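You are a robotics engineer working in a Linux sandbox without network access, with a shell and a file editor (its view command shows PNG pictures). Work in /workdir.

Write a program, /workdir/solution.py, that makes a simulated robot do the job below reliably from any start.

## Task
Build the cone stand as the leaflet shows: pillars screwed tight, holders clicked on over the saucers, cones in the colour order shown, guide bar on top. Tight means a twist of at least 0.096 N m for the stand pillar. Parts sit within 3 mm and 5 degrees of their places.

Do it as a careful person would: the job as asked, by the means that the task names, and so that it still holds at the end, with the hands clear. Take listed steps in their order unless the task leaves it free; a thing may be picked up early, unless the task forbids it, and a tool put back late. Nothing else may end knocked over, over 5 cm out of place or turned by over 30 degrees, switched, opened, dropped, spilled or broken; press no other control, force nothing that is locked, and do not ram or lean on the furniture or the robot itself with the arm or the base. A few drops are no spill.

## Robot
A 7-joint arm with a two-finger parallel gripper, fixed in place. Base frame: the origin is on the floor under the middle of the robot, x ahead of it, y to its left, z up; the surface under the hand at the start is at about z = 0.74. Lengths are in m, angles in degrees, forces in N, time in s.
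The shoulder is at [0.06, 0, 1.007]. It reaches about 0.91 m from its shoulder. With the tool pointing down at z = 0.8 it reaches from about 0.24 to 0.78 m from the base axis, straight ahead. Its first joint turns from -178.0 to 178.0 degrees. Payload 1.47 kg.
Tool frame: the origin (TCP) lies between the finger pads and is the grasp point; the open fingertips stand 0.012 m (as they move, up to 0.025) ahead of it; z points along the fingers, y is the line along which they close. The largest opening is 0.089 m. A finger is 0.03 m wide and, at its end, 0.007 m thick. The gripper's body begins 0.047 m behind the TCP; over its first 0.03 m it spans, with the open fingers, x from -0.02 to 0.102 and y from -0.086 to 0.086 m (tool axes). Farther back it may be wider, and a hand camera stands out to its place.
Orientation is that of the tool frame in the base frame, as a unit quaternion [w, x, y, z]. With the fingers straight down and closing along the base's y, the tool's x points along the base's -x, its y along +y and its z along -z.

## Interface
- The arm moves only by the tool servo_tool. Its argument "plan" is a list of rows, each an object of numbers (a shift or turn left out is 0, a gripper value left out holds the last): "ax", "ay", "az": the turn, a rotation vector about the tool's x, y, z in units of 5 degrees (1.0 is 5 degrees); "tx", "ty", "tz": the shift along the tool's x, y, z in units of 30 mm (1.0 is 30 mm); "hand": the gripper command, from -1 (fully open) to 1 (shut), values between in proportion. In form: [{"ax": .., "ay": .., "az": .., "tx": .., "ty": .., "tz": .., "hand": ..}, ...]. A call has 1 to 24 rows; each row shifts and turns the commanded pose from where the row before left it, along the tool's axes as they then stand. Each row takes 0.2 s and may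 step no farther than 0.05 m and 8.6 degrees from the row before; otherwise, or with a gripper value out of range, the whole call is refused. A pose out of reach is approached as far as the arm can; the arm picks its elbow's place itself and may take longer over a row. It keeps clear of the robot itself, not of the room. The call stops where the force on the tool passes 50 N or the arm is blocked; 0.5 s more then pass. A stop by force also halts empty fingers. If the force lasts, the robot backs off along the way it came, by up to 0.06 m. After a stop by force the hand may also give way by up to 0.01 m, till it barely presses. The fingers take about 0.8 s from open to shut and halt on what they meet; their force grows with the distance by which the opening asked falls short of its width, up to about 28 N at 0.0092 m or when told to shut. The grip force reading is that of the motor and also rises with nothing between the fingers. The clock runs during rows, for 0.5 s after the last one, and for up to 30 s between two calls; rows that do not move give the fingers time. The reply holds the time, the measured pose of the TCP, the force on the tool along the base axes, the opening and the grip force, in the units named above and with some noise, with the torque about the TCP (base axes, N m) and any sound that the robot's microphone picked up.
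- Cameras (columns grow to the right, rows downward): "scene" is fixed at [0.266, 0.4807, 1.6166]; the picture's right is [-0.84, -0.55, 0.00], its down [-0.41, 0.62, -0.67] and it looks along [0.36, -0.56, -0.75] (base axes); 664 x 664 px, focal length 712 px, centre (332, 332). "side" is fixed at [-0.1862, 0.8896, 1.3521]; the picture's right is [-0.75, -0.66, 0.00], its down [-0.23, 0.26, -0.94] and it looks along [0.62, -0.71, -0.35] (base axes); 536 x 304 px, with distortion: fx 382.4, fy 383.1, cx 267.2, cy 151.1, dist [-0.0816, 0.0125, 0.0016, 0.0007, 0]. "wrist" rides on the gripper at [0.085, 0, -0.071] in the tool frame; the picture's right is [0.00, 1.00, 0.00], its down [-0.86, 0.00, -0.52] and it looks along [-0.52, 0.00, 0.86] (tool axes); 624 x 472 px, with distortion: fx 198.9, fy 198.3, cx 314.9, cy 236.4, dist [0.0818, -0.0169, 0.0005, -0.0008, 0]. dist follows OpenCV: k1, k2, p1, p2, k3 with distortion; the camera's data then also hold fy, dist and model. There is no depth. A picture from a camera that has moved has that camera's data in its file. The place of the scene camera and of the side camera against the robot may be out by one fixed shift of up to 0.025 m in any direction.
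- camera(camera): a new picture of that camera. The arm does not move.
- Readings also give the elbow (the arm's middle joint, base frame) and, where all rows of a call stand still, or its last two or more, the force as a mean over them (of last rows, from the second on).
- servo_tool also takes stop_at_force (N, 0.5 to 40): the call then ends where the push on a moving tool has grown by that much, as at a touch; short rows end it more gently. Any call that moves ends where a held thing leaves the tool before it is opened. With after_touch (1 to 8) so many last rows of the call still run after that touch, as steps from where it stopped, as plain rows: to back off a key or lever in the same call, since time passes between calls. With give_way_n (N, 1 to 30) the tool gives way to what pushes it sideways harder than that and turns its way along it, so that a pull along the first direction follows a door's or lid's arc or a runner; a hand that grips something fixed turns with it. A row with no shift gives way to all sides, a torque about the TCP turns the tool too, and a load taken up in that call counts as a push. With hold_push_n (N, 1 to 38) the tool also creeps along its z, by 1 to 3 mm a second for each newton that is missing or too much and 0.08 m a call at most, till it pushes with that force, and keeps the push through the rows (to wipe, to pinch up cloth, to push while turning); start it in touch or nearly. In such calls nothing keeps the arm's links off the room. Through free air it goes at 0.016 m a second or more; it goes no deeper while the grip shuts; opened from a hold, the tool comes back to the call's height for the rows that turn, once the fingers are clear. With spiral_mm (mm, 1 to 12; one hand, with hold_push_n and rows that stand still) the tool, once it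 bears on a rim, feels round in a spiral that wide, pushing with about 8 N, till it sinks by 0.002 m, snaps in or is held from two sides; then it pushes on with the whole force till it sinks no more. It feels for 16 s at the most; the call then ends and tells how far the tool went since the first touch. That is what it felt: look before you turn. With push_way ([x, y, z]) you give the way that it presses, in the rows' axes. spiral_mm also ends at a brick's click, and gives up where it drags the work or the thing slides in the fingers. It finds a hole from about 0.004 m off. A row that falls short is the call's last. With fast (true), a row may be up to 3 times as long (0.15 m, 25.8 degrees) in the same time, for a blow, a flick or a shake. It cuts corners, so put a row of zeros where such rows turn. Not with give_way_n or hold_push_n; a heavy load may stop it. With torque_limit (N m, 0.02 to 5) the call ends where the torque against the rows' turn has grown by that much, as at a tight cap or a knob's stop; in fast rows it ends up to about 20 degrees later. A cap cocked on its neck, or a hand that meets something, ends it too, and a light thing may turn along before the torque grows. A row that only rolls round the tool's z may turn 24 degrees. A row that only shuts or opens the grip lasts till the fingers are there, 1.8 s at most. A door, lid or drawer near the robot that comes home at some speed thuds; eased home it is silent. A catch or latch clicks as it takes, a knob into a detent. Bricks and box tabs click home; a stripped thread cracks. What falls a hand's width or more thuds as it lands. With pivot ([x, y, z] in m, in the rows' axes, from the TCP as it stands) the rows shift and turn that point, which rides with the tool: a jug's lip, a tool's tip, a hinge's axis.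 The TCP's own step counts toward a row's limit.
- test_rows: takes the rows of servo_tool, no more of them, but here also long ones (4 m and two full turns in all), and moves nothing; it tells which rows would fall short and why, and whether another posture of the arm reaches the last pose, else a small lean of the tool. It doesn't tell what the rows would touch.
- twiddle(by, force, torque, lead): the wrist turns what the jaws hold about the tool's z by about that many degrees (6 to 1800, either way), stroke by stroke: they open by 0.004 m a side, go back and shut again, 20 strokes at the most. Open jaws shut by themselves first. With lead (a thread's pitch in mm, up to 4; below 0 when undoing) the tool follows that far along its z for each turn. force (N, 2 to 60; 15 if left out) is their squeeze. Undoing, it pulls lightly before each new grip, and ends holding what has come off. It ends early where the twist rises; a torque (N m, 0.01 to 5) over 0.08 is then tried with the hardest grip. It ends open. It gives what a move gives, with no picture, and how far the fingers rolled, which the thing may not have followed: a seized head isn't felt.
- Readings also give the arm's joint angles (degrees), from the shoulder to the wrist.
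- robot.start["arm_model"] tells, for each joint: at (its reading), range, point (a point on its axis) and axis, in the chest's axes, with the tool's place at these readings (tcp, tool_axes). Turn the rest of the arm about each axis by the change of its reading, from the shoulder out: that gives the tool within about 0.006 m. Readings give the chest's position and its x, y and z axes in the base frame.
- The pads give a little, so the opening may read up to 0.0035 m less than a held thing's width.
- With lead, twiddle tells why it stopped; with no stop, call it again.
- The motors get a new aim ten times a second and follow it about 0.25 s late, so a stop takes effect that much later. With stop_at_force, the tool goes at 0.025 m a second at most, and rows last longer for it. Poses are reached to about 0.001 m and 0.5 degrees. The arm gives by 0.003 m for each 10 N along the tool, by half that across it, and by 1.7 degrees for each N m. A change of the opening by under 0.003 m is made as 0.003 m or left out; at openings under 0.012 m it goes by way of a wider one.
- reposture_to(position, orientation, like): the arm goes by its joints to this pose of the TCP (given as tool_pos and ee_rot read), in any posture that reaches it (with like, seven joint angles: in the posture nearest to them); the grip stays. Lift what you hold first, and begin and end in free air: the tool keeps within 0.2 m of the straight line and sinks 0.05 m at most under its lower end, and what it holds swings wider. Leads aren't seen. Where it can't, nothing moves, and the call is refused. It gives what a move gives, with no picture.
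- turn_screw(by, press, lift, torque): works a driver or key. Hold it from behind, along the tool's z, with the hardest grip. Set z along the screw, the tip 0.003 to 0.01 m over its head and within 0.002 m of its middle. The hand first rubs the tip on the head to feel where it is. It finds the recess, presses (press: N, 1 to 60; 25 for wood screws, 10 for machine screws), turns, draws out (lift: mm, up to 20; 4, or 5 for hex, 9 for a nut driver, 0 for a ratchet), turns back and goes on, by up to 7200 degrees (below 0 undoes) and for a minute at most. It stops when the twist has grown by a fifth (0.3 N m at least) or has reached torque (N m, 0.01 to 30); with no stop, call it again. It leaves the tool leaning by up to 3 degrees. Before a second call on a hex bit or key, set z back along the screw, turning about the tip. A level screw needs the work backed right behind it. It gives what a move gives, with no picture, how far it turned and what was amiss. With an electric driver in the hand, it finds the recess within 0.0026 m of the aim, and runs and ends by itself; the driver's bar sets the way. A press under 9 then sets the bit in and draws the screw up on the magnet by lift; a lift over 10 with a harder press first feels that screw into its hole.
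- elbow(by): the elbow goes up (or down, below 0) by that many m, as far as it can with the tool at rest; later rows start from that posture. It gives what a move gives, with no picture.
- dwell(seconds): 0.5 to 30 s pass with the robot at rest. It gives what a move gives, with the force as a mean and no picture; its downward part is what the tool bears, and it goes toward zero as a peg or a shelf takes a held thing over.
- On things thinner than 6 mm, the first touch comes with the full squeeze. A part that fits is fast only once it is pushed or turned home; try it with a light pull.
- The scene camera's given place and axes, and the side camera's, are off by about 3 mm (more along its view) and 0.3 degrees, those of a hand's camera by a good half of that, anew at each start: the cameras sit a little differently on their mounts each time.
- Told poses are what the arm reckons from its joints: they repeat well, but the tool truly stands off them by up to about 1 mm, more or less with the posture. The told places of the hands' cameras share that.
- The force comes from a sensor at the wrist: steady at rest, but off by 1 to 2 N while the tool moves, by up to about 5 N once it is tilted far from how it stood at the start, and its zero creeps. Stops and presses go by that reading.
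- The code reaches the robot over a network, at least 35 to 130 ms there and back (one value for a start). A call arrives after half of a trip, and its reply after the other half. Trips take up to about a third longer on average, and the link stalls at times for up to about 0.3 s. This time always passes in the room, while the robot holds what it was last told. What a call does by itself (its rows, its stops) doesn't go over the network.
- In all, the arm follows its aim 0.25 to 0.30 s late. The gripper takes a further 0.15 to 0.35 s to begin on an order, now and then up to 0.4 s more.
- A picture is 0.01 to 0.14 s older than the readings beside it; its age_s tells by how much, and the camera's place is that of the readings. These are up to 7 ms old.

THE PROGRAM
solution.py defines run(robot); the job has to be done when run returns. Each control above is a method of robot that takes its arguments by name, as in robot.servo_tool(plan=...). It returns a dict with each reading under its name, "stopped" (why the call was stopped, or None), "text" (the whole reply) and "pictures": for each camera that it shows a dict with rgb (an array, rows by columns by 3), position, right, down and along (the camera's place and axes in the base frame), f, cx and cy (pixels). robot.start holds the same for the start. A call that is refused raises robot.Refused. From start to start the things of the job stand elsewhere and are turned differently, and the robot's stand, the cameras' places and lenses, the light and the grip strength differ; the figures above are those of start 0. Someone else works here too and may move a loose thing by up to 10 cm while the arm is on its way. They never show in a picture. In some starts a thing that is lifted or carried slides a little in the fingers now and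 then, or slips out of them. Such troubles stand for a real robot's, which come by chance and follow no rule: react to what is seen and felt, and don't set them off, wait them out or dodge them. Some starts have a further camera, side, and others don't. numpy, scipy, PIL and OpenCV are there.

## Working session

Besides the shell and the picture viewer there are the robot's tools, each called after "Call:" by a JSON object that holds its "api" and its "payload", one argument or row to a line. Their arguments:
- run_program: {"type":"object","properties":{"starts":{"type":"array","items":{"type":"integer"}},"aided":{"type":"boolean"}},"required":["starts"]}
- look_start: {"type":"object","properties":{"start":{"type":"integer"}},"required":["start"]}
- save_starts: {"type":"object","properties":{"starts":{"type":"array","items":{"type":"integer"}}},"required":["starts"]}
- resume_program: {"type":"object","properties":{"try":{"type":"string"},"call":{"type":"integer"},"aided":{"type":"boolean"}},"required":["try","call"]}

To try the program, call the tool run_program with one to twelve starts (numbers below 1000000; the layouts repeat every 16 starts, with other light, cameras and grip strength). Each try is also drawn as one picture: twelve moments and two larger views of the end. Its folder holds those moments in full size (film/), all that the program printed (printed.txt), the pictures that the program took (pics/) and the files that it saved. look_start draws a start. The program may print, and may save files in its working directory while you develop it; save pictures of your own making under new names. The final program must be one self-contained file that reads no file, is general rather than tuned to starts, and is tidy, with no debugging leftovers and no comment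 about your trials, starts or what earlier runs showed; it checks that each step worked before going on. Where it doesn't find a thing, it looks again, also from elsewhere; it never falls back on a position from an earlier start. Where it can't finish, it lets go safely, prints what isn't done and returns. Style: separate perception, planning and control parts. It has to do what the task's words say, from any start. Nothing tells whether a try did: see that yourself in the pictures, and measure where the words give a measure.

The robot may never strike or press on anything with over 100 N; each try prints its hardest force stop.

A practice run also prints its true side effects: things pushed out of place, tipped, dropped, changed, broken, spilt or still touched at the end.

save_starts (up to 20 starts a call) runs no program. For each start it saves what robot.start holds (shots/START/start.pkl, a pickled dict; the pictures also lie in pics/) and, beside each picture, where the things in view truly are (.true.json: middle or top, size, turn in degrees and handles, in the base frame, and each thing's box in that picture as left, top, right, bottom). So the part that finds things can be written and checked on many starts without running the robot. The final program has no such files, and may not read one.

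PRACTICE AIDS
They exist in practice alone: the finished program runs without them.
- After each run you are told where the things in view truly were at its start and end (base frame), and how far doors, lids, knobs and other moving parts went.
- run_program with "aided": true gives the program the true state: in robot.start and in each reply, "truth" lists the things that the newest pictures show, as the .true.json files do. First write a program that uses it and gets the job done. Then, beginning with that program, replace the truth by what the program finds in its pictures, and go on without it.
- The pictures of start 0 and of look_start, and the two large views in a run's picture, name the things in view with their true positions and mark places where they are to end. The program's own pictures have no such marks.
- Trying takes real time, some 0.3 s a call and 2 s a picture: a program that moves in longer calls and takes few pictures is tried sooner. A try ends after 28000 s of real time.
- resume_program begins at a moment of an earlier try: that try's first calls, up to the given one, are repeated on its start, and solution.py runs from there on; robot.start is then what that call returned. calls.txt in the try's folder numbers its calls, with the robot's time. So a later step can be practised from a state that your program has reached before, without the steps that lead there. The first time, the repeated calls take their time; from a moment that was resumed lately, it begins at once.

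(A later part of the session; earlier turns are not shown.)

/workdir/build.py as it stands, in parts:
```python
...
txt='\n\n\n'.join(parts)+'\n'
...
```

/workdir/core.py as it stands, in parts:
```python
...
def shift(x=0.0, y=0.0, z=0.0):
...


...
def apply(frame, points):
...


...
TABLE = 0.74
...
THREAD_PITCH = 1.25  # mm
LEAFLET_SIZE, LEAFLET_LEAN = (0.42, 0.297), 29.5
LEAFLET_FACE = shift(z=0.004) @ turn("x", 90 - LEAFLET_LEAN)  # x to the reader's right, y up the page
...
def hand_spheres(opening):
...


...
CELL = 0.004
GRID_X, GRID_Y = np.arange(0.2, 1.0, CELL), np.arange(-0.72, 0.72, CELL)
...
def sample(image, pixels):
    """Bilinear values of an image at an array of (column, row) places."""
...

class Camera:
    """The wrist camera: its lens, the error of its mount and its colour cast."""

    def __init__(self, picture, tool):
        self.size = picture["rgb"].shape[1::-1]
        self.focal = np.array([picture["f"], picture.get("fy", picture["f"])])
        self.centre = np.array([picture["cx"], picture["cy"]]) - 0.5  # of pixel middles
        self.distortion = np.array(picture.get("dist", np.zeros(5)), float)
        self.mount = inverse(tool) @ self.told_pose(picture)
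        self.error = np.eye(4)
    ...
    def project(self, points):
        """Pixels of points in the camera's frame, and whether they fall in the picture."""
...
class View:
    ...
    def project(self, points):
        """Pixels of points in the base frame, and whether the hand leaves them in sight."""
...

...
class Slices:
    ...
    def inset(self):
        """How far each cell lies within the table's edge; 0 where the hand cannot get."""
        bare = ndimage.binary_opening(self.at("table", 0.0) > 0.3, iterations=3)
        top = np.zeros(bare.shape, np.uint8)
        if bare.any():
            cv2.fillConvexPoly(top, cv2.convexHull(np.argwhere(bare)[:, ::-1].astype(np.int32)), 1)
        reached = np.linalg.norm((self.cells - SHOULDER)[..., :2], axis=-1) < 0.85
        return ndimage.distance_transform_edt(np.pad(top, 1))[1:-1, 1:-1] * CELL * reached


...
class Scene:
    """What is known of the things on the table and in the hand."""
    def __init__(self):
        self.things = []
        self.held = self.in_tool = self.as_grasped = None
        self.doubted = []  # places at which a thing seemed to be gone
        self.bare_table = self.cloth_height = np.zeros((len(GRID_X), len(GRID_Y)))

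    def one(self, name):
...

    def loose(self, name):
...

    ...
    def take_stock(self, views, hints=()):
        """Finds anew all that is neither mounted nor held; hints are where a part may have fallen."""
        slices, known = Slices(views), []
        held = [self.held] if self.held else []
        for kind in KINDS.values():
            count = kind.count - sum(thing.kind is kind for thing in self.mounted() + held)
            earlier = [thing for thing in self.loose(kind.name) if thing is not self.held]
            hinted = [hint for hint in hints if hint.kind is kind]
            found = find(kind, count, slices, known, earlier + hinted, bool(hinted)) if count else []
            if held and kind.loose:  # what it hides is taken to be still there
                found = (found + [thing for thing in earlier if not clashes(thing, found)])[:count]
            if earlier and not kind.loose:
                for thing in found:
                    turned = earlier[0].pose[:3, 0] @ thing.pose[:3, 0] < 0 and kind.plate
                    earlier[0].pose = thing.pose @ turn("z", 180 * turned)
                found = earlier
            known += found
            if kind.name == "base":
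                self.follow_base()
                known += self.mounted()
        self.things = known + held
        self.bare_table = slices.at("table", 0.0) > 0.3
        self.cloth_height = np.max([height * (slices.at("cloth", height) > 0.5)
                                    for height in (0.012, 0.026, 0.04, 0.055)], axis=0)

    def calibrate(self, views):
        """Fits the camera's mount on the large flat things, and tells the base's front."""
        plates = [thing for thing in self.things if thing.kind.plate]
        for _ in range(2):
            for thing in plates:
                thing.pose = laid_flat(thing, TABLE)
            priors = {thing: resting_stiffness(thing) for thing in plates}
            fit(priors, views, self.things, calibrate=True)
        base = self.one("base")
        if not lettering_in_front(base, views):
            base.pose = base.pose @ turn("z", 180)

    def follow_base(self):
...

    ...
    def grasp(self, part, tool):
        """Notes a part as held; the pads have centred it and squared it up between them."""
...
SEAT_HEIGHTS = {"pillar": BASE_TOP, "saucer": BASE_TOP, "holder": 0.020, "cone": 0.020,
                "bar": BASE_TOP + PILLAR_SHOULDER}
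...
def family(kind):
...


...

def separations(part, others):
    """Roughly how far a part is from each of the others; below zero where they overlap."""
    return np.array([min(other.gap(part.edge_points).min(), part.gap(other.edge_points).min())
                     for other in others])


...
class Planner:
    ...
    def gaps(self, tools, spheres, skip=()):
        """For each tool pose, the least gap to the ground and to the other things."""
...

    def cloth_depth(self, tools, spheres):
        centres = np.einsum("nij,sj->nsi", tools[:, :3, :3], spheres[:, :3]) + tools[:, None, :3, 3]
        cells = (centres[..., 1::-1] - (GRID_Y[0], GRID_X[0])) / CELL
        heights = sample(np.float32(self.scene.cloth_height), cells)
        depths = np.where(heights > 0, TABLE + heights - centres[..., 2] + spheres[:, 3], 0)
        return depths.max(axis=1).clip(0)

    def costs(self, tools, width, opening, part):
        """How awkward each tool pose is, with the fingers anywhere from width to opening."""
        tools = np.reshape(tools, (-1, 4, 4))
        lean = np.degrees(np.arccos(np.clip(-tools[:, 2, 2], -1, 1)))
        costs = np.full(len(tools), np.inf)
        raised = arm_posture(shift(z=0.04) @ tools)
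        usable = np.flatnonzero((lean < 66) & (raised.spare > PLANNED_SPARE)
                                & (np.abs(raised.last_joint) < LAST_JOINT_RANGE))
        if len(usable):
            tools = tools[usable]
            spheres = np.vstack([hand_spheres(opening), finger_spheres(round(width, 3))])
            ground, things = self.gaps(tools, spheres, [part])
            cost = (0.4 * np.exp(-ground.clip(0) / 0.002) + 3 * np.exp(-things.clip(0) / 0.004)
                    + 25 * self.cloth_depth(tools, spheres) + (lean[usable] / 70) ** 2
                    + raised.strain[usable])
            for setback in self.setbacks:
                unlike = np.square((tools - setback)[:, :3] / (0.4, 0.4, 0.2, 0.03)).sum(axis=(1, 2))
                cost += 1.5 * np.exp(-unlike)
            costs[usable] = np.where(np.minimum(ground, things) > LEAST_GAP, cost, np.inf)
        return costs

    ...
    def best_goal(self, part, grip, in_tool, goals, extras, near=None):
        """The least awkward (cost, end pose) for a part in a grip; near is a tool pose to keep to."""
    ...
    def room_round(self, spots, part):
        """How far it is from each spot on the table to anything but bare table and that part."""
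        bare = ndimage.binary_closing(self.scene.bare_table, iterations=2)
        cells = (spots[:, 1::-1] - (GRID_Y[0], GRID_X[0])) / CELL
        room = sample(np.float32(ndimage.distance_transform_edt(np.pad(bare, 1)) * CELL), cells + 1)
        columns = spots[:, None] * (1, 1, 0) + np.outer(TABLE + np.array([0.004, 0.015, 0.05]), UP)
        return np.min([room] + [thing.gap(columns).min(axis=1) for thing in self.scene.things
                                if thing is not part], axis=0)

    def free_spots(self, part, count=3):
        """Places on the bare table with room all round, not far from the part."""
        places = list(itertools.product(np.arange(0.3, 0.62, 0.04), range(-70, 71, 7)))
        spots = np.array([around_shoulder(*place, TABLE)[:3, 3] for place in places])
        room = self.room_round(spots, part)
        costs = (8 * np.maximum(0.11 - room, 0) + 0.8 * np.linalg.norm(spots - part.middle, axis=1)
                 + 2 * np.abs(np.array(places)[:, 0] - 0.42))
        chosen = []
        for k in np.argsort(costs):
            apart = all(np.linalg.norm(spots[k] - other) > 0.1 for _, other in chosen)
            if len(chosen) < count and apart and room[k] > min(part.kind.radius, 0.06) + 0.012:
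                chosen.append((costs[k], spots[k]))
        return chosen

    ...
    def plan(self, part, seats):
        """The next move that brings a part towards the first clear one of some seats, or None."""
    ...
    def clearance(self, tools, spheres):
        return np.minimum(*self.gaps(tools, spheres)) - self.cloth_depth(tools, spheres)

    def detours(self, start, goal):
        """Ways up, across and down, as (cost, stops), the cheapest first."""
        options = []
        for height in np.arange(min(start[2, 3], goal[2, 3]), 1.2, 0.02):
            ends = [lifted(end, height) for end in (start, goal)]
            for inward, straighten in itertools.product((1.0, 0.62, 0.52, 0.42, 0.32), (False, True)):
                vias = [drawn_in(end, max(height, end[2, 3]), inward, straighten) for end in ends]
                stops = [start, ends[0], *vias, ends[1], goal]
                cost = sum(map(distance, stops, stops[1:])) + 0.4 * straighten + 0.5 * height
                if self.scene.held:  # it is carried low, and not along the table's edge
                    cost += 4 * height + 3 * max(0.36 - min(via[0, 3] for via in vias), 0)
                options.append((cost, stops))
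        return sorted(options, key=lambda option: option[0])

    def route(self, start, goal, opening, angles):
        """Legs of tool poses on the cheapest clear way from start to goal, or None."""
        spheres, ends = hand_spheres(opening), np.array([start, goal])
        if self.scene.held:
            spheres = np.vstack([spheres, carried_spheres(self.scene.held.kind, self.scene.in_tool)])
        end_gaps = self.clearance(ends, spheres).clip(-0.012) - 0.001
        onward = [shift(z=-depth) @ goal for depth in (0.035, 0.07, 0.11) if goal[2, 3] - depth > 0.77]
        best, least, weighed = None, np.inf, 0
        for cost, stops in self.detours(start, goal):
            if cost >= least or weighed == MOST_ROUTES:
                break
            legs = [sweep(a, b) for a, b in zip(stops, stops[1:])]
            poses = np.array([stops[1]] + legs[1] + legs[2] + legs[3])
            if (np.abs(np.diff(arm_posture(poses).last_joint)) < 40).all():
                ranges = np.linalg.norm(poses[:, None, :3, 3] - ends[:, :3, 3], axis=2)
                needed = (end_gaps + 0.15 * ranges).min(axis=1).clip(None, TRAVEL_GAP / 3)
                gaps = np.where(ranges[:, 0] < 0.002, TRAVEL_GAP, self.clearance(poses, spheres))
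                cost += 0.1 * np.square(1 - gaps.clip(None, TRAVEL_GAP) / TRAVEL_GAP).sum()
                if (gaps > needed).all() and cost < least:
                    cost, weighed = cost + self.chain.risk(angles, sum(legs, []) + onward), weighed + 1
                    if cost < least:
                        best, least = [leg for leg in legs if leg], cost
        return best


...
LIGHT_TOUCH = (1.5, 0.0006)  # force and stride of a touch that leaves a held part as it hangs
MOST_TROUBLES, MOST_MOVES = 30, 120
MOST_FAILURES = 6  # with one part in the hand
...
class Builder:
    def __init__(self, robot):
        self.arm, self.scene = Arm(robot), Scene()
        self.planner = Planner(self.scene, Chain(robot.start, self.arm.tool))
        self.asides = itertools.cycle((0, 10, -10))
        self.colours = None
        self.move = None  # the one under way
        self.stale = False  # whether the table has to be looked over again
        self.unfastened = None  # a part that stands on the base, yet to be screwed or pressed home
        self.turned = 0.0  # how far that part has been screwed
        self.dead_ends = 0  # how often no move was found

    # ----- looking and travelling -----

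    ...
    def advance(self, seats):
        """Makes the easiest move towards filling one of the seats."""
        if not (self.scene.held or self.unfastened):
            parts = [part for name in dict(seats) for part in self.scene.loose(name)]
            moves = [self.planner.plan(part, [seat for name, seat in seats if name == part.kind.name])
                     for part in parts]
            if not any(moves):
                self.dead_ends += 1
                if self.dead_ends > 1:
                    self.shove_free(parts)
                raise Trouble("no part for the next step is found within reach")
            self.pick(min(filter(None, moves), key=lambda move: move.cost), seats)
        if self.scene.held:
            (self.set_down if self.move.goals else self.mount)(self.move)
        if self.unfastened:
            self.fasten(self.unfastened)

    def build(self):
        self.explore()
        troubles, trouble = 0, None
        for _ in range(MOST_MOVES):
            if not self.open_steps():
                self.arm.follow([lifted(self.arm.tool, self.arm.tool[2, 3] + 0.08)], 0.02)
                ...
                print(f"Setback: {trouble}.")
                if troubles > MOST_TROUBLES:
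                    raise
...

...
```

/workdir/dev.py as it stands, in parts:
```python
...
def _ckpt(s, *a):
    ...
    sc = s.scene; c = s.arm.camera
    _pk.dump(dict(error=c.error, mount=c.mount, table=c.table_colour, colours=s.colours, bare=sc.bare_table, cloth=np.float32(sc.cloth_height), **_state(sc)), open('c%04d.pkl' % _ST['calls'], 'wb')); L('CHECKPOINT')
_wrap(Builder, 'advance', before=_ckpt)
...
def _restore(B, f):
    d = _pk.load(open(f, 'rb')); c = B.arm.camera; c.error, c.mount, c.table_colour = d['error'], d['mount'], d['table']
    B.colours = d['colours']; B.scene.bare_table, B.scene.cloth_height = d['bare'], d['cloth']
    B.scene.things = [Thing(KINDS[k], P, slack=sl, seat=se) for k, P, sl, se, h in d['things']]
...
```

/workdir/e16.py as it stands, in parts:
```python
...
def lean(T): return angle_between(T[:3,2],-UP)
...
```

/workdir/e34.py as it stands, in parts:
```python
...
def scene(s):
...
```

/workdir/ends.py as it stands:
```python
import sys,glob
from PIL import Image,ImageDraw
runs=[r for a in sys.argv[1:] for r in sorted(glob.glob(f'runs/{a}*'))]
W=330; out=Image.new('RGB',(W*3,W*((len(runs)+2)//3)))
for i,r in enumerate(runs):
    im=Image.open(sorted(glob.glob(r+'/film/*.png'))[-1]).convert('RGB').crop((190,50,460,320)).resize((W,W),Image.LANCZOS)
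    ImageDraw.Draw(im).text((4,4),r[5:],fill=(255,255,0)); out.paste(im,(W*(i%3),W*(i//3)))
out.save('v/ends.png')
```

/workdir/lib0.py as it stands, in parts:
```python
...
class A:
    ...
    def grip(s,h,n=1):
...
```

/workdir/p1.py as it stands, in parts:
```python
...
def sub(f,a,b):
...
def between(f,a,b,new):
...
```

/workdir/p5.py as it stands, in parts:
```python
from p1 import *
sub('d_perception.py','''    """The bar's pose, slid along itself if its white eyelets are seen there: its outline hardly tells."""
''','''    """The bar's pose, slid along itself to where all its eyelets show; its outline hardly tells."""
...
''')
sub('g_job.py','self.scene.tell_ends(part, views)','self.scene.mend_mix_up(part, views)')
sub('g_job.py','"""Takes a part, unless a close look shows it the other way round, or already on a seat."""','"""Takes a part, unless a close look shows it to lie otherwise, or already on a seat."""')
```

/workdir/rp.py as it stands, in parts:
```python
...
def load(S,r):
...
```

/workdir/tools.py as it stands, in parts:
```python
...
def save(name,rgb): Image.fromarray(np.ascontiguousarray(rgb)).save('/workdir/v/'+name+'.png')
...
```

```bash
cd /workdir && cp -r src src_ctx11b && cat > p6.py <<'EOF'
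from p1 import *
sub('b_kit.py','''LEAFLET_SIZE, LEAFLET_LEAN''','''CLOTH_HEIGHT = 0.075  # of the crumpled sample that lies by
LEAFLET_SIZE, LEAFLET_LEAN''')
sub('d_perception.py','''class Camera:
''','''def read_map(grid, points):
    """The values of a map of the table under an array of points."""
    return sample(np.float32(grid), (points[..., 1::-1] - (GRID_Y[0], GRID_X[0])) / CELL)


def depth_within(area):
    """How far each cell of a map lies within an area."""
    return ndimage.distance_transform_edt(np.pad(area, 1))[1:-1, 1:-1] * CELL


class Camera:
''')
sub('d_perception.py','''        return ndimage.distance_transform_edt(np.pad(top, 1))[1:-1, 1:-1] * CELL * reached
''','''        return depth_within(top) * reached
''')
sub('d_perception.py','''        self.bare_table = self.cloth_height = np.zeros((len(GRID_X), len(GRID_Y)))
''','''        blank = np.zeros((len(GRID_X), len(GRID_Y)))
        self.open_table = self.inset = self.cloth_height = self.cloth_zone = blank  # see map_table
''')
between('d_perception.py','''        self.bare_table = slices.at("table", 0.0) > 0.3
''','''    def calibrate''','''        self.map_table(slices)

    def map_table(self, slices):
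        """Maps how far the table is bare, how far its edge is, and the cloth, also with a margin."""
        self.open_table = depth_within(ndimage.binary_closing(slices.at("table", 0) > 0.3, iterations=2))
        self.inset = slices.inset()
        self.cloth_height = np.max([height * (slices.at("cloth", height) > 0.5)
                                    for height in (0.012, 0.026, 0.04, 0.055)], axis=0)
        cloth = ndimage.binary_opening(slices.at("cloth", 0.012) > 0.15, iterations=3)
        self.cloth_zone = CLOTH_HEIGHT * ndimage.binary_dilation(cloth, np.ones((15, 15)))

''')
between('e_planning.py','''    def cloth_depth(''','''    def costs(''','''
'''[1:])
sub('e_planning.py','''def separations(part, others):''','''def depth_under(relief, tools, spheres):
    """For each tool pose, how deep its spheres dip into a map of heights over the table."""
    centres = np.einsum("nij,sj->nsi", tools[:, :3, :3], spheres[:, :3]) + tools[:, None, :3, 3]
    heights = read_map(relief, centres)
    depths = np.where(heights > 0, TABLE + heights - centres[..., 2] + spheres[:, 3], 0)
    return depths.max(axis=1).clip(0)


def separations(part, others):''')
sub('e_planning.py','''                    + 25 * self.cloth_depth(tools, spheres) + (lean[usable] / 70) ** 2
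                    + raised.strain[usable])''','''                    + 25 * depth_under(self.scene.cloth_height, tools, spheres)
                    + (lean[usable] / 70) ** 2 + raised.strain[usable])''')
between('e_planning.py','''        bare = ndimage.binary_closing(self.scene.bare_table''','''        columns = spots''','''        room = read_map(self.scene.open_table, spots)
''')
sub('e_planning.py','''"""Places on the bare table with room all round, not far from the part."""''','''"""Places on the bare table near the part, with room all round, from which it won't roll off."""''')
sub('e_planning.py','''                 + 2 * np.abs(np.array(places)[:, 0] - 0.42))''','''                 + 12 * np.maximum(0.2 - read_map(self.scene.inset, spots), 0)
                 + 2 * np.abs(np.array(places)[:, 0] - 0.42))''')
sub('e_planning.py','''np.arange(0.3, 0.62, 0.04), range(-70, 71, 7)''','''np.arange(0.3, 0.62, 0.02), range(-70, 71, 4)''')
sub('e_planning.py','''        return np.minimum(*self.gaps(tools, spheres)) - self.cloth_depth(tools, spheres)
''','''        return np.minimum(*self.gaps(tools, spheres))
''')
sub('e_planning.py','''3 * max(0.36 - min''','''3 * max(0.39 - min''')
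sub('e_planning.py','''                if (gaps > needed).all() and cost < least:''','''                cost += 25 * depth_under(self.scene.cloth_zone, poses, spheres).sum()
                if (gaps > needed).all() and cost < least:''')
sub('dev.py'.replace('dev','../dev'),"bare=sc.bare_table, cloth=np.float32(sc.cloth_height)","maps=[np.float32(m) for m in (sc.open_table, sc.inset, sc.cloth_height, sc.cloth_zone)]")
sub('../dev.py',"B.scene.bare_table, B.scene.cloth_height = d['bare'], d['cloth']","B.scene.open_table, B.scene.inset, B.scene.cloth_height, B.scene.cloth_zone = d['maps']")
EOF
python p6.py && python build.py && grep -n "bare_table" src/*; sed -n '/def gaps/,/def costs/p' src/e_planning.py | tail -8
cat > e81.py <<'EOF'
import core as S, final_v5 as O, numpy as np, rp, cv2, sys, pickle, time
from PIL import Image
from multiprocessing import Pool
np.set_printoptions(precision=2,suppress=True)
def job(r):
    out=[]; im=None
    for M in (O,S):
        cams,cam,view=rp.load(M,r)
        V=[view(c,.089) for c in cams[:9]]
        sc=M.Scene(); sc.take_stock(V[:6]); sc.calibrate(V); sc.take_stock(V)
        pl=M.Planner(sc,None); base=sc.one('base')
        for p,at in zip(sc.loose('pillar'),M.STUDS): p.seat=M.shift(*at,M.BASE_TOP)
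        sc.follow_base(); txt=[]
        for names in (['saucer'],['holder'],[c+' cone' for c in M.CONE_COLOURS]):
            parts=[p for n in names for p in sc.loose(n)]
            seats=[M.shift(*at,M.SEAT_HEIGHTS[M.family(parts[0].kind)]) for at in M.SPINDLES]
            for p,seat in zip(parts,seats):
                if p.attitude!='upright':
                    m=pl.plan(p,[seat])
                    if m is None: txt.append(p.kind.name+' none')
                    else:
                        c,g=pl.best_goal(p,m.grip,m.grip.in_tool,*m.goals)
                        txt.append('%s %s %s c%.1f'%(p.kind.name[:6],m.resting_goals.__name__[:5],g[:2,3],m.cost))
                p.seat=seat; sc.follow_base()
        out.append(' | '.join(txt))
    im=np.uint8(np.dstack([sc.cloth_zone/.075*255,sc.open_table.clip(0,.1)*2550,sc.inset.clip(0,.2)*1275]))[::-1,::-1]
    return r,out,im
if __name__=='__main__':
    with Pool(2) as p: R=p.map(job,sys.argv[1:])
    for r,out,_ in R: print(r[5:]); print('  old',out[0]); print('  new',out[1])
    ims=[x[2] for x in R]; Image.fromarray(np.vstack([np.hstack(ims[i:i+3]) for i in range(0,len(ims),3)])).save('v/a.png')
EOF
time python e81.py runs/066_start*
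```

```text
            near = np.maximum(low - local, local - high).max(axis=-1) - radii < 0.03
            gap = np.full(near.shape, np.inf)
            gap[near] = np.min([solid.gap(local[near]) for solid in thing.kind.solids], axis=0)
            least = ground if thing.kind.colour == "wood" else things
            least[live] = np.minimum(least[live], (gap - radii).min(axis=1))
        return ground, things

    def costs(self, tools, width, opening, part):
066_start142
  old holder stand [ 0.34 -0.32] c5.3 | holder stand [ 0.34 -0.32] c4.1 | holder stand [ 0.34 -0.32] c3.7 | red cone none
  new holder stand [ 0.4  -0.11] c5.5 | holder stand [ 0.4  -0.11] c4.3 | holder stand [ 0.4  -0.11] c3.9 | red cone none
066_start143
  old holder lying [ 0.32 -0.33] c5.6 | holder stand [ 0.34 -0.32] c4.0 | holder stand [ 0.34 -0.32] c3.7 | yellow lying [0.3  0.28] c5.2
  new holder lying [ 0.39 -0.28] c5.9 | holder stand [ 0.39 -0.26] c4.3 | holder stand [ 0.39 -0.26] c4.0 | yellow lying [0.36 0.22] c5.5
066_start144
  old holder stand [ 0.47 -0.1 ] c5.0 | holder stand [ 0.34 -0.32] c4.2 | holder stand [ 0.34 -0.32] c3.6
  new holder stand [ 0.46 -0.13] c4.9 | holder stand [ 0.46 -0.13] c4.3 | holder stand [ 0.46 -0.13] c3.6
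066_start145
  old holder stand [ 0.34 -0.32] c4.6 | holder stand [ 0.34 -0.32] c3.6 | holder stand [ 0.34 -0.32] c4.2 | teal c stand [0.34 0.25] c3.3
  new holder stand [ 0.46 -0.13] c4.6 | holder stand [ 0.46 -0.13] c3.6 | holder stand [ 0.46 -0.13] c4.3 | teal c stand [ 0.46 -0.01] c3.4
066_start146
  old holder lying [ 0.34 -0.29] c5.2 | holder lying [ 0.32 -0.24] c5.1 | holder lying [ 0.32 -0.24] c5.1 | red co lying [0.37 0.28] c5.9
  new holder lying [ 0.45 -0.14] c5.4 | holder lying [ 0.45 -0.14] c5.2 | holder lying [ 0.45 -0.14] c5.2 | red co lying [0.41 0.36] c6.2
066_start156
  old holder stand [ 0.34 -0.32] c4.0 | holder stand [ 0.34 -0.32] c3.8 | holder stand [ 0.34 -0.32] c4.2
  new holder stand [ 0.48 -0.04] c4.2 | holder stand [ 0.48 -0.04] c4.1 | holder stand [ 0.48 -0.04] c4.4
real	2m48.290s
user	5m26.830s
sys	0m1.636s
```

View /workdir/v/a.png

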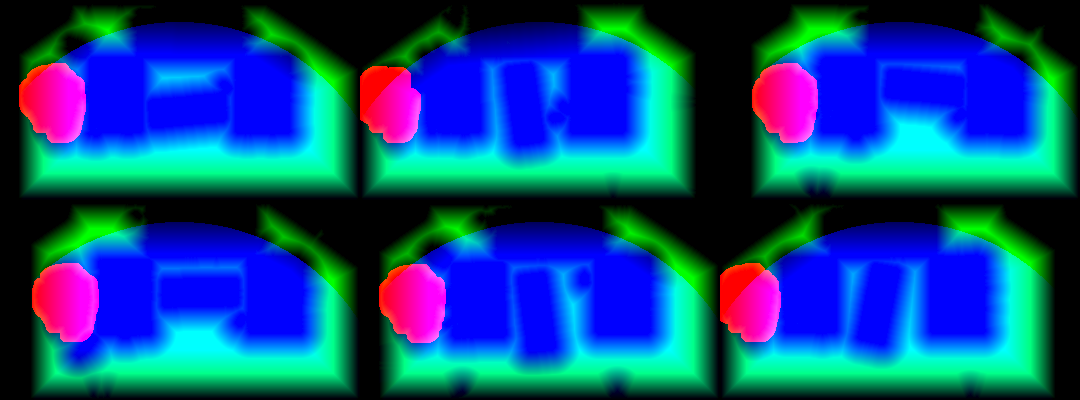

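```bash
cd /workdir && cat > p7.py <<'EOF'
from p1 import *
sub('g_job.py','MOST_TROUBLES, MOST_MOVES = 30, 120','MOST_TROUBLES, MOST_SEARCHES, MOST_MOVES = 30, 6, 120')
sub('g_job.py','''        self.dead_ends = 0  # how often no move was found
''','''        self.dead_ends = 0  # how often no move was found
        self.vain_searches = 0  # how often in a row not even a part was found
''')
sub('g_job.py','''            if not any(moves):
''','''            self.vain_searches = 0 if parts else self.vain_searches + 1
            if not any(moves):
''')
sub('g_job.py','''if troubles > MOST_TROUBLES:''','''if troubles > MOST_TROUBLES or self.vain_searches > MOST_SEARCHES:''')
EOF
python p7.py && python build.py && cat > e82.py <<'EOF'
import core as S, final_v5 as O, numpy as np, rp, time
np.set_printoptions(precision=3,suppress=True,linewidth=200)
class C:
    def risk(s,*a): return 0
for M in (O,S):
    cams,cam,view=rp.load(M,'runs/066_start146')
    V=[view(c,.089) for c in cams[:9]]
    sc=M.Scene(); sc.take_stock(V[:6]); sc.calibrate(V); sc.take_stock(V)
    cone=sc.one('red cone'); sc.things=[t for t in sc.things if not t.kind.loose or t is cone]
    pl=M.Planner(sc,C()); a=view(451,.047).tool; b=view(454,.047).tool
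    sc.grasp(cone,M.shift(z=-.04)@a); t=time.time()
    legs=pl.route(a,b,.047,None); P=np.array(sum(legs,[]))
    print(M.__name__,round(time.time()-t,1),'s'); print(P[::2,:3,3].T)
EOF
python e82.py
```

```text
final_v5 0.1 s
[[0.752 0.709 0.665 0.622 0.582 0.544 0.506 0.468 0.43  0.393 0.356 0.32 ]
 [0.388 0.364 0.339 0.315 0.314 0.333 0.349 0.362 0.371 0.377 0.38  0.379]
 [0.814 0.814 0.814 0.814 0.813 0.813 0.812 0.812 0.811 0.81  0.81  0.809]]
core 0.1 s
[[0.773 0.73  0.687 0.644 0.601 0.563 0.525 0.487 0.449 0.411 0.374 0.338 0.32 ]
 [0.4   0.376 0.351 0.327 0.303 0.324 0.342 0.356 0.367 0.374 0.379 0.38  0.379]
 [0.829 0.829 0.829 0.829 0.829 0.829 0.829 0.829 0.829 0.829 0.829 0.829 0.809]]
```

```bash
cd /workdir && cat > e83.py <<'EOF'
import core as S, numpy as np, rp, cv2
from PIL import Image
from scipy import ndimage
np.set_printoptions(precision=3,suppress=True,linewidth=200)
cams,cam,view=rp.load(S,'runs/066_start146')
for c in cams[:3]: view(c,.089)
def sweep(V,box):
    H=np.arange(0.004,0.14,0.003); sc=[]
    X,Y=np.arange(box[1],box[0],-.002),np.arange(box[3],box[2],-.002)
    for h in H:
        cells=np.dstack(np.meshgrid(X,Y,[S.TABLE+h],indexing='ij')); A=[];M=[]
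        for v in V:
            p,s=v.project(cells); g=np.log(S.sample(v.contrast[...,2],p)+4); A.append(g-ndimage.uniform_filter(g,9)); M.append(s*(S.sample(v.likely['cloth'],p)>.3))
        A=np.array(A);M=np.array(M,float); n=M.sum(0)
        num=((A*M).sum(0)**2-(A*A*M).sum(0))/np.maximum(n-1,1); den=(A*A*M).sum(0)
        sc.append(ndimage.uniform_filter(num,11)/(ndimage.uniform_filter(den,11)+2e-4))
    sc=np.array(sc); hh=H[sc.argmax(0)]; ok=sc.max(0)>0.6
    print(np.percentile(hh[ok],[10,50,90,97]))
    return cv2.applyColorMap(np.uint8((hh*ok)/0.12*255),cv2.COLORMAP_JET)[...,::-1]
A=sweep([view(c,.067) for c in (442,444)],(.35,.8,.3,.65))
B=sweep([view(c,.067) for c in (462,464,466,468,470,472)],(.35,.8,.3,.65))
bar=cv2.applyColorMap(np.uint8(np.linspace(255,0,len(A))[:,None]*np.ones((1,12))),cv2.COLORMAP_JET)[...,::-1]
top=cv2.resize(np.hstack([A,B,bar]),None,fx=2,fy=2,interpolation=0)
Image.fromarray(np.hstack([top,view(444,.06).rgb[:len(top),:420]])).save('v/a.png')
a=view(451,.047).tool
sp=S.hand_spheres(.047); P=S.apply(a,sp[:,:3]); low=P[:,2]-sp[:,3]-S.TABLE
for k in np.argsort(low):
    if sp[k,3]>.01 and low[k]<.13: print(P[k],round(low[k],3),sp[k])
EOF
python e83.py
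```

```text
[0.004 0.013 0.04  0.097]
[0.01  0.031 0.076 0.118]
[0.739 0.412 0.834] 0.081 [ 0.    -0.035 -0.024  0.013]
[0.792 0.369 0.834] 0.081 [ 0.     0.035 -0.024  0.013]
[0.732 0.413 0.84 ] 0.087 [ 0.    -0.04  -0.03   0.013]
[0.795 0.363 0.84 ] 0.087 [ 0.     0.04  -0.03   0.013]
[0.726 0.414 0.846] 0.093 [ 0.    -0.045 -0.037  0.013]
[0.797 0.357 0.846] 0.093 [ 0.     0.045 -0.037  0.013]
[0.716 0.415 0.855] 0.102 [ 0.    -0.054 -0.047  0.013]
[0.8   0.347 0.855] 0.102 [ 0.     0.054 -0.047  0.013]
[0.727 0.394 0.871] 0.11 [ 0.    -0.032 -0.067  0.021]
[0.739 0.384 0.871] 0.11 [ 0.    -0.016 -0.067  0.021]
[0.752 0.373 0.872] 0.111 [ 0.     0.    -0.067  0.021]
[0.764 0.363 0.872] 0.111 [ 0.     0.016 -0.067  0.021]
[0.777 0.353 0.872] 0.111 [ 0.     0.032 -0.067  0.021]
[0.706 0.417 0.864] 0.111 [ 0.    -0.063 -0.058  0.013]
[0.803 0.337 0.864] 0.111 [ 0.     0.063 -0.058  0.013]
[0.71  0.34  0.871] 0.115 [-0.045 -0.011 -0.093  0.016]
[0.728 0.326 0.871] 0.115 [-0.045  0.011 -0.093  0.016]
[0.729 0.378 0.89 ] 0.118 [ 0.    -0.021 -0.088  0.032]
[0.745 0.365 0.89 ] 0.118 [ 0.     0.    -0.088  0.032]
[0.761 0.352 0.89 ] 0.118 [ 0.     0.021 -0.088  0.032]
[0.711 0.401 0.878] 0.125 [ 0.    -0.049 -0.075  0.013]
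[0.787 0.339 0.878] 0.125 [ 0.     0.049 -0.075  0.013]
```

View /workdir/v/a.png

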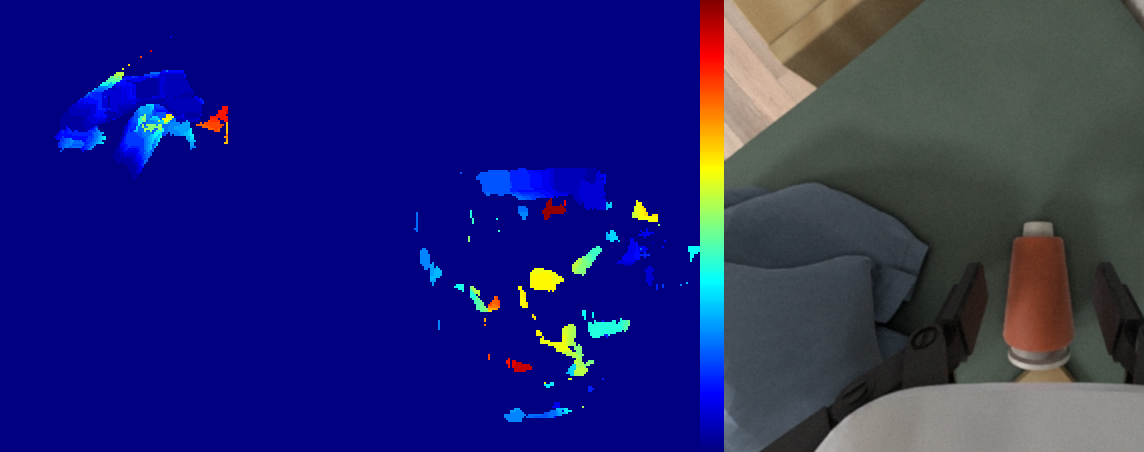

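```bash
cd /workdir && python - <<'EOF'
from p1 import *
sub('b_kit.py','CLOTH_HEIGHT = 0.075  # of the crumpled sample that lies by','CLOTH_HEIGHT = 0.11  # up to which the folds of the crumpled cloth may stand')
sub('d_perception.py','ndimage.binary_dilation(cloth, np.ones((15, 15)))','ndimage.maximum_filter(cloth, 23)')
EOF
python build.py final && python e82.py | tail -4 && awk 'length>106' solution.py; cp solution.py final_v6.py
```

```text
core 0.3 s
[[0.773 0.773 0.747 0.695 0.644 0.593 0.544 0.495 0.449 0.404 0.361 0.32  0.32  0.32 ]
 [0.4   0.4   0.407 0.419 0.427 0.431 0.431 0.428 0.421 0.41  0.396 0.379 0.379 0.379]
 [0.838 0.885 0.909 0.909 0.909 0.909 0.909 0.909 0.909 0.909 0.909 0.909 0.859 0.809]]
```

Call:
{"api": "run_program", "payload": {
  "starts": [147,148,149,150,151,162],
  "aided": false
}}

```text
start 147: the program ran to its end; ended at 1151 s after 509 calls; force stops 0; side effects: none; picture: runs/067_start147/film.png
truly, at the start (base frame, m): cone stand base middle [0.679, 0.025, 0.774], turned -94.0 degrees; cone saucer middle [0.519, 0.264, 0.755], turned -175.0 degrees; overlocker cone middle [0.83, 0.318, 0.763], turned 65.0 degrees; cone saucer middle [0.602, 0.25, 0.755], turned 87.0 degrees; overlocker cone middle [0.496, 0.404, 0.799], turned 131.0 degrees; cone saucer middle [0.697, 0.246, 0.755], turned 87.0 degrees; overlocker cone middle [0.647, 0.324, 0.799], turned -15.0 degrees; thread guide bar middle [0.617, -0.355, 0.761], turned 0.0 degrees; stand pillar middle [0.637, -0.285, 0.839], turned 90.0 degrees; stand pillar middle [0.717, -0.285, 0.839], turned 90.0 degrees; cone holder middle [0.7, -0.194, 0.764], turned -30.0 degrees; cone holder middle [0.54, -0.099, 0.755], turned -159.0 degrees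; cone holder middle [0.63, -0.182, 0.764], turned 35.0 degrees; cone parts board middle [0.605, 0.3, 0.744], turned -93.0 degrees
truly, at the end (base frame, m): cone stand base middle [0.679, 0.024, 0.774], turned -94.0 degrees; cone saucer middle [0.69, 0.099, 0.762], turned -149.0 degrees; overlocker cone middle [0.69, 0.099, 0.81], turned -156.0 degrees; cone saucer middle [0.684, 0.024, 0.762], turned 119.0 degrees; overlocker cone middle [0.685, 0.024, 0.81], turned 99.0 degrees; cone saucer middle [0.679, -0.051, 0.762], turned 94.0 degrees; overlocker cone middle [0.678, -0.051, 0.81], turned -108.0 degrees; thread guide bar middle [0.683, 0.024, 0.925], turned 86.0 degrees; stand pillar middle [0.693, 0.152, 0.846], turned 109.0 degrees; stand pillar middle [0.674, -0.104, 0.846], turned 91.0 degrees; cone holder middle [0.684, 0.024, 0.785], turned -90.0 degrees; cone holder middle [0.689, 0.099, 0.785], turned -43.0 degrees; cone holder middle [0.678, -0.051, 0.785], turned 71.0 degrees; cone stand leaflet middle [0.862, 0.011, 0.873], turned -90.0 degrees
The cone stand is built.

start 148: the program ran to its end; ended at 1115 s after 486 calls; force stops 0; side effects: none; picture: runs/067_start148/film.png
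truly, at the start (base frame, m): cone stand base middle [0.671, 0.009, 0.774], turned -85.0 degrees; cone saucer middle [0.506, 0.195, 0.754], turned -98.0 degrees; overlocker cone middle [0.744, 0.378, 0.799], turned 120.0 degrees; cone saucer middle [0.617, 0.25, 0.755], turned 90.0 degrees; overlocker cone middle [0.389, 0.284, 0.763], turned 94.0 degrees; cone saucer middle [0.712, 0.25, 0.755], turned 90.0 degrees; overlocker cone middle [0.623, 0.386, 0.799], turned -103.0 degrees; thread guide bar middle [0.617, -0.355, 0.761], turned 0.0 degrees; stand pillar middle [0.637, -0.285, 0.839], turned 90.0 degrees; stand pillar middle [0.717, -0.285, 0.839], turned 90.0 degrees; cone holder middle [0.507, -0.144, 0.755], turned -16.0 degrees; cone holder middle [0.588, -0.286, 0.764], turned -51.0 degrees; cone holder middle [0.677, -0.223, 0.764], turned 28.0 degrees
truly, at the end (base frame, m): cone stand base middle [0.671, 0.009, 0.774], turned -86.0 degrees; cone saucer middle [0.682, -0.066, 0.762], turned -48.0 degrees; overlocker cone middle [0.672, 0.084, 0.81], turned 132.0 degrees; cone saucer middle [0.67, 0.084, 0.762], turned 116.0 degrees; overlocker cone middle [0.677, 0.009, 0.81], turned -69.0 degrees; cone saucer middle [0.676, 0.01, 0.762], turned 28.0 degrees; overlocker cone middle [0.682, -0.065, 0.81], turned -178.0 degrees; thread guide bar middle [0.677, 0.01, 0.925], turned -86.0 degrees; stand pillar middle [0.667, 0.137, 0.846], turned 174.0 degrees; stand pillar middle [0.686, -0.118, 0.846], turned 87.0 degrees; cone holder middle [0.671, 0.084, 0.785], turned 126.0 degrees; cone holder middle [0.682, -0.065, 0.785], turned 83.0 degrees; cone holder middle [0.676, 0.009, 0.785], turned -96.0 degrees; cone stand leaflet middle [0.862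, 0.011, 0.873], turned -90.0 degrees
Setback: the red cone has slipped.
The cone stand is built.

start 149: the program ran to its end; ended at 1027 s after 444 calls; force stops 1, the hardest at 50 N; side effects: none; picture: runs/067_start149/film.png
truly, at the start (base frame, m): cone stand base middle [0.556, -0.031, 0.774], turned 175.0 degrees; cone saucer middle [0.475, 0.096, 0.754], turned 56.0 degrees; overlocker cone middle [0.734, 0.297, 0.799], turned -2.0 degrees; cone saucer middle [0.617, 0.15, 0.755], turned 90.0 degrees; overlocker cone middle [0.497, 0.21, 0.799], turned -18.0 degrees; cone saucer middle [0.723, 0.209, 0.755], turned 61.0 degrees; overlocker cone middle [0.617, 0.25, 0.799], turned 90.0 degrees; thread guide bar middle [0.617, -0.455, 0.761], turned 0.0 degrees; stand pillar middle [0.637, -0.385, 0.839], turned 90.0 degrees; stand pillar middle [0.717, -0.385, 0.839], turned 90.0 degrees; cone holder middle [0.668, -0.299, 0.764], turned -66.0 degrees; cone holder middle [0.511, -0.197, 0.755], turned -163.0 degrees; cone holder middle [0.62, -0.221, 0.755], turned 66.0 degrees; pillar parts board middle [0.617, -0.38, 0.749], turned -90.0 degrees
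truly, at the end (base frame, m): cone stand base middle [0.556, -0.031, 0.774], turned 175.0 degrees; cone saucer middle [0.482, -0.029, 0.762], turned 6.0 degrees; overlocker cone middle [0.632, -0.043, 0.81], turned -76.0 degrees; cone saucer middle [0.63, -0.043, 0.762], turned 99.0 degrees; overlocker cone middle [0.556, -0.036, 0.81], turned -34.0 degrees; cone saucer middle [0.555, -0.036, 0.762], turned 38.0 degrees; overlocker cone middle [0.481, -0.029, 0.81], turned 60.0 degrees; thread guide bar middle [0.555, -0.036, 0.925], turned -6.0 degrees; stand pillar middle [0.683, -0.048, 0.846], turned 151.0 degrees; stand pillar middle [0.428, -0.024, 0.846], turned 151.0 degrees; cone holder middle [0.556, -0.036, 0.785], turned -107.0 degrees; cone holder middle [0.631, -0.043, 0.785], turned -4.0 degrees; cone holder middle [0.481, -0.029, 0.785], turned 11.0 degrees; cone stand leaflet middle [0.862, -0.09, 0.873], turned -90.0 degrees; cone parts board middle [0.617, 0.2, 0.744], turned -90.0 degrees
The cone stand is built.

start 150: the program ran to its end; ended at 1082 s after 465 calls; force stops 0; side effects: none; picture: runs/067_start150/film.png
truly, at the start (base frame, m): cone stand base middle [0.568, 0.001, 0.774], turned 161.0 degrees; cone saucer middle [0.521, 0.269, 0.755], turned 107.0 degrees; overlocker cone middle [0.76, 0.417, 0.799], turned 159.0 degrees; cone saucer middle [0.617, 0.3, 0.755], turned 90.0 degrees; overlocker cone middle [0.389, 0.374, 0.763], turned -91.0 degrees; cone saucer middle [0.712, 0.3, 0.755], turned 90.0 degrees; overlocker cone middle [0.587, 0.433, 0.799], turned 72.0 degrees; thread guide bar middle [0.624, -0.298, 0.761], turned 1.0 degrees; stand pillar middle [0.643, -0.228, 0.839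], turned 91.0 degrees; stand pillar middle [0.723, -0.227, 0.839], turned 91.0 degrees; cone holder middle [0.563, -0.237, 0.764], turned -124.0 degrees; cone holder middle [0.588, -0.168, 0.764], turned 3.0 degrees; cone holder middle [0.688, -0.174, 0.764], turned 90.0 degrees
truly, at the end (base frame, m): cone stand base middle [0.568, 0.001, 0.774], turned 161.0 degrees; cone saucer middle [0.566, -0.004, 0.762], turned 72.0 degrees; overlocker cone middle [0.637, -0.028, 0.81], turned 123.0 degrees; cone saucer middle [0.637, -0.028, 0.762], turned 73.0 degrees; overlocker cone middle [0.567, -0.004, 0.81], turned -1.0 degrees; cone saucer middle [0.496, 0.02, 0.762], turned -142.0 degrees; overlocker cone middle [0.496, 0.021, 0.81], turned 163.0 degrees; thread guide bar middle [0.567, -0.004, 0.925], turned -19.0 degrees; stand pillar middle [0.688, -0.045, 0.846], turned 93.0 degrees; stand pillar middle [0.446, 0.039, 0.846], turned 105.0 degrees; cone holder middle [0.638, -0.028, 0.785], turned -94.0 degrees; cone holder middle [0.567, -0.003, 0.785], turned -105.0 degrees; cone holder middle [0.496, 0.021, 0.785], turned -117.0 degrees; cone stand leaflet middle [0.866, 0.07, 0.873], turned -89.0 degrees; pillar parts board middle [0.623, -0.223, 0.749], turned -89.0 degrees
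Setback: the saucer is not where it was.
Setback: a move was stopped: stopped in row 11: the held thing left the tool; the commanded pose is now the measured one.
The cone stand is built.

start 151: the program ran to its end; ended at 1033 s after 449 calls; force stops 0; side effects: none; picture: runs/067_start151/film.png
truly, at the start (base frame, m): cone stand base middle [0.557, 0.049, 0.774], turned 5.0 degrees; cone saucer middle [0.521, 0.221, 0.755], turned 158.0 degrees; overlocker cone middle [0.746, 0.373, 0.799], turned -123.0 degrees; cone saucer middle [0.617, 0.25, 0.755], turned 90.0 degrees; overlocker cone middle [0.487, 0.335, 0.799], turned -132.0 degrees; cone saucer middle [0.712, 0.25, 0.755], turned 90.0 degrees; overlocker cone middle [0.618, 0.456, 0.775], turned 4.0 degrees; thread guide bar middle [0.617, -0.355, 0.761], turned 0.0 degrees; stand pillar middle [0.637, -0.285, 0.839], turned 90.0 degrees; stand pillar middle [0.717, -0.285, 0.839], turned 90.0 degrees; cone holder middle [0.495, -0.266, 0.764], turned -87.0 degrees; cone holder middle [0.606, -0.183, 0.764], turned 39.0 degrees; cone holder middle [0.566, -0.259, 0.764], turned 73.0 degrees
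truly, at the end (base frame, m): cone stand base middle [0.557, 0.049, 0.774], turned 5.0 degrees; cone saucer middle [0.556, 0.054, 0.762], turned 137.0 degrees; overlocker cone middle [0.484, 0.048, 0.81], turned 3.0 degrees; cone saucer middle [0.483, 0.047, 0.762], turned -154.0 degrees; overlocker cone middle [0.557, 0.054, 0.81], turned 179.0 degrees; cone saucer middle [0.631, 0.061, 0.762], turned 130.0 degrees; overlocker cone middle [0.631, 0.061, 0.81], turned -148.0 degrees; thread guide bar middle [0.557, 0.054, 0.925], turned 5.0 degrees; stand pillar middle [0.429, 0.043, 0.846], turned 101.0 degrees; stand pillar middle [0.684, 0.065, 0.846], turned 103.0 degrees; cone holder middle [0.632, 0.061, 0.785], turned -49.0 degrees; cone holder middle [0.482, 0.047, 0.785], turned -89.0 degrees; cone holder middle [0.557, 0.054, 0.785], turned -79.0 degrees; cone stand leaflet middle [0.862, 0.011, 0.873], turned -90.0 degrees; cone parts board middle [0.617, 0.3, 0.744], turned -90.0 degrees
Setback: the saucer is not where it was.
The cone stand is built.

start 162: the program ran to its end; ended at 1206 s after 543 calls; force stops 1, the hardest at 50 N; side effects: none; picture: runs/067_start162/film.png
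truly, at the start (base frame, m): cone stand base middle [0.55, 0.011, 0.774], turned 8.0 degrees; cone saucer middle [0.509, 0.161, 0.755], turned -123.0 degrees; overlocker cone middle [0.773, 0.397, 0.763], turned 115.0 degrees; cone saucer middle [0.603, 0.212, 0.755], turned -102.0 degrees; overlocker cone middle [0.514, 0.333, 0.799], turned 38.0 degrees; cone saucer middle [0.694, 0.191, 0.755], turned 91.0 degrees; overlocker cone middle [0.608, 0.337, 0.799], turned 41.0 degrees; thread guide bar middle [0.617, -0.405, 0.761], turned 0.0 degrees; stand pillar middle [0.637, -0.335, 0.839], turned 90.0 degrees; stand pillar middle [0.717, -0.335, 0.839], turned 90.0 degrees; cone holder middle [0.686, -0.174, 0.755], turned 92.0 degrees; cone holder middle [0.519, -0.351, 0.764], turned -143.0 degrees; cone holder middle [0.656, -0.292, 0.764], turned -98.0 degrees; cone parts board middle [0.598, 0.239, 0.744], turned -89.0 degrees
truly, at the end (base frame, m): cone stand base middle [0.55, 0.011, 0.774], turned 8.0 degrees; cone saucer middle [0.624, 0.026, 0.762], turned -180.0 degrees; overlocker cone middle [0.474, 0.005, 0.81], turned -45.0 degrees; cone saucer middle [0.549, 0.016, 0.762], turned -131.0 degrees; overlocker cone middle [0.55, 0.016, 0.81], turned -6.0 degrees; cone saucer middle [0.475, 0.006, 0.762], turned 82.0 degrees; overlocker cone middle [0.625, 0.026, 0.81], turned -13.0 degrees; thread guide bar middle [0.549, 0.016, 0.925], turned 8.0 degrees; stand pillar middle [0.422, -0.001, 0.846], turned 149.0 degrees; stand pillar middle [0.676, 0.033, 0.846], turned 103.0 degrees; cone holder middle [0.549, 0.016, 0.785], turned 149.0 degrees; cone holder middle [0.624, 0.026, 0.785], turned -147.0 degrees; cone holder middle [0.475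, 0.006, 0.785], turned -144.0 degrees; cone stand leaflet middle [0.862, -0.039, 0.873], turned -90.0 degrees; cone parts board middle [0.598, 0.239, 0.744], turned -89.0 degrees
The cone stand is built.
```

```bash
cd /workdir && python ends.py 067
```

```text
(no output)
```

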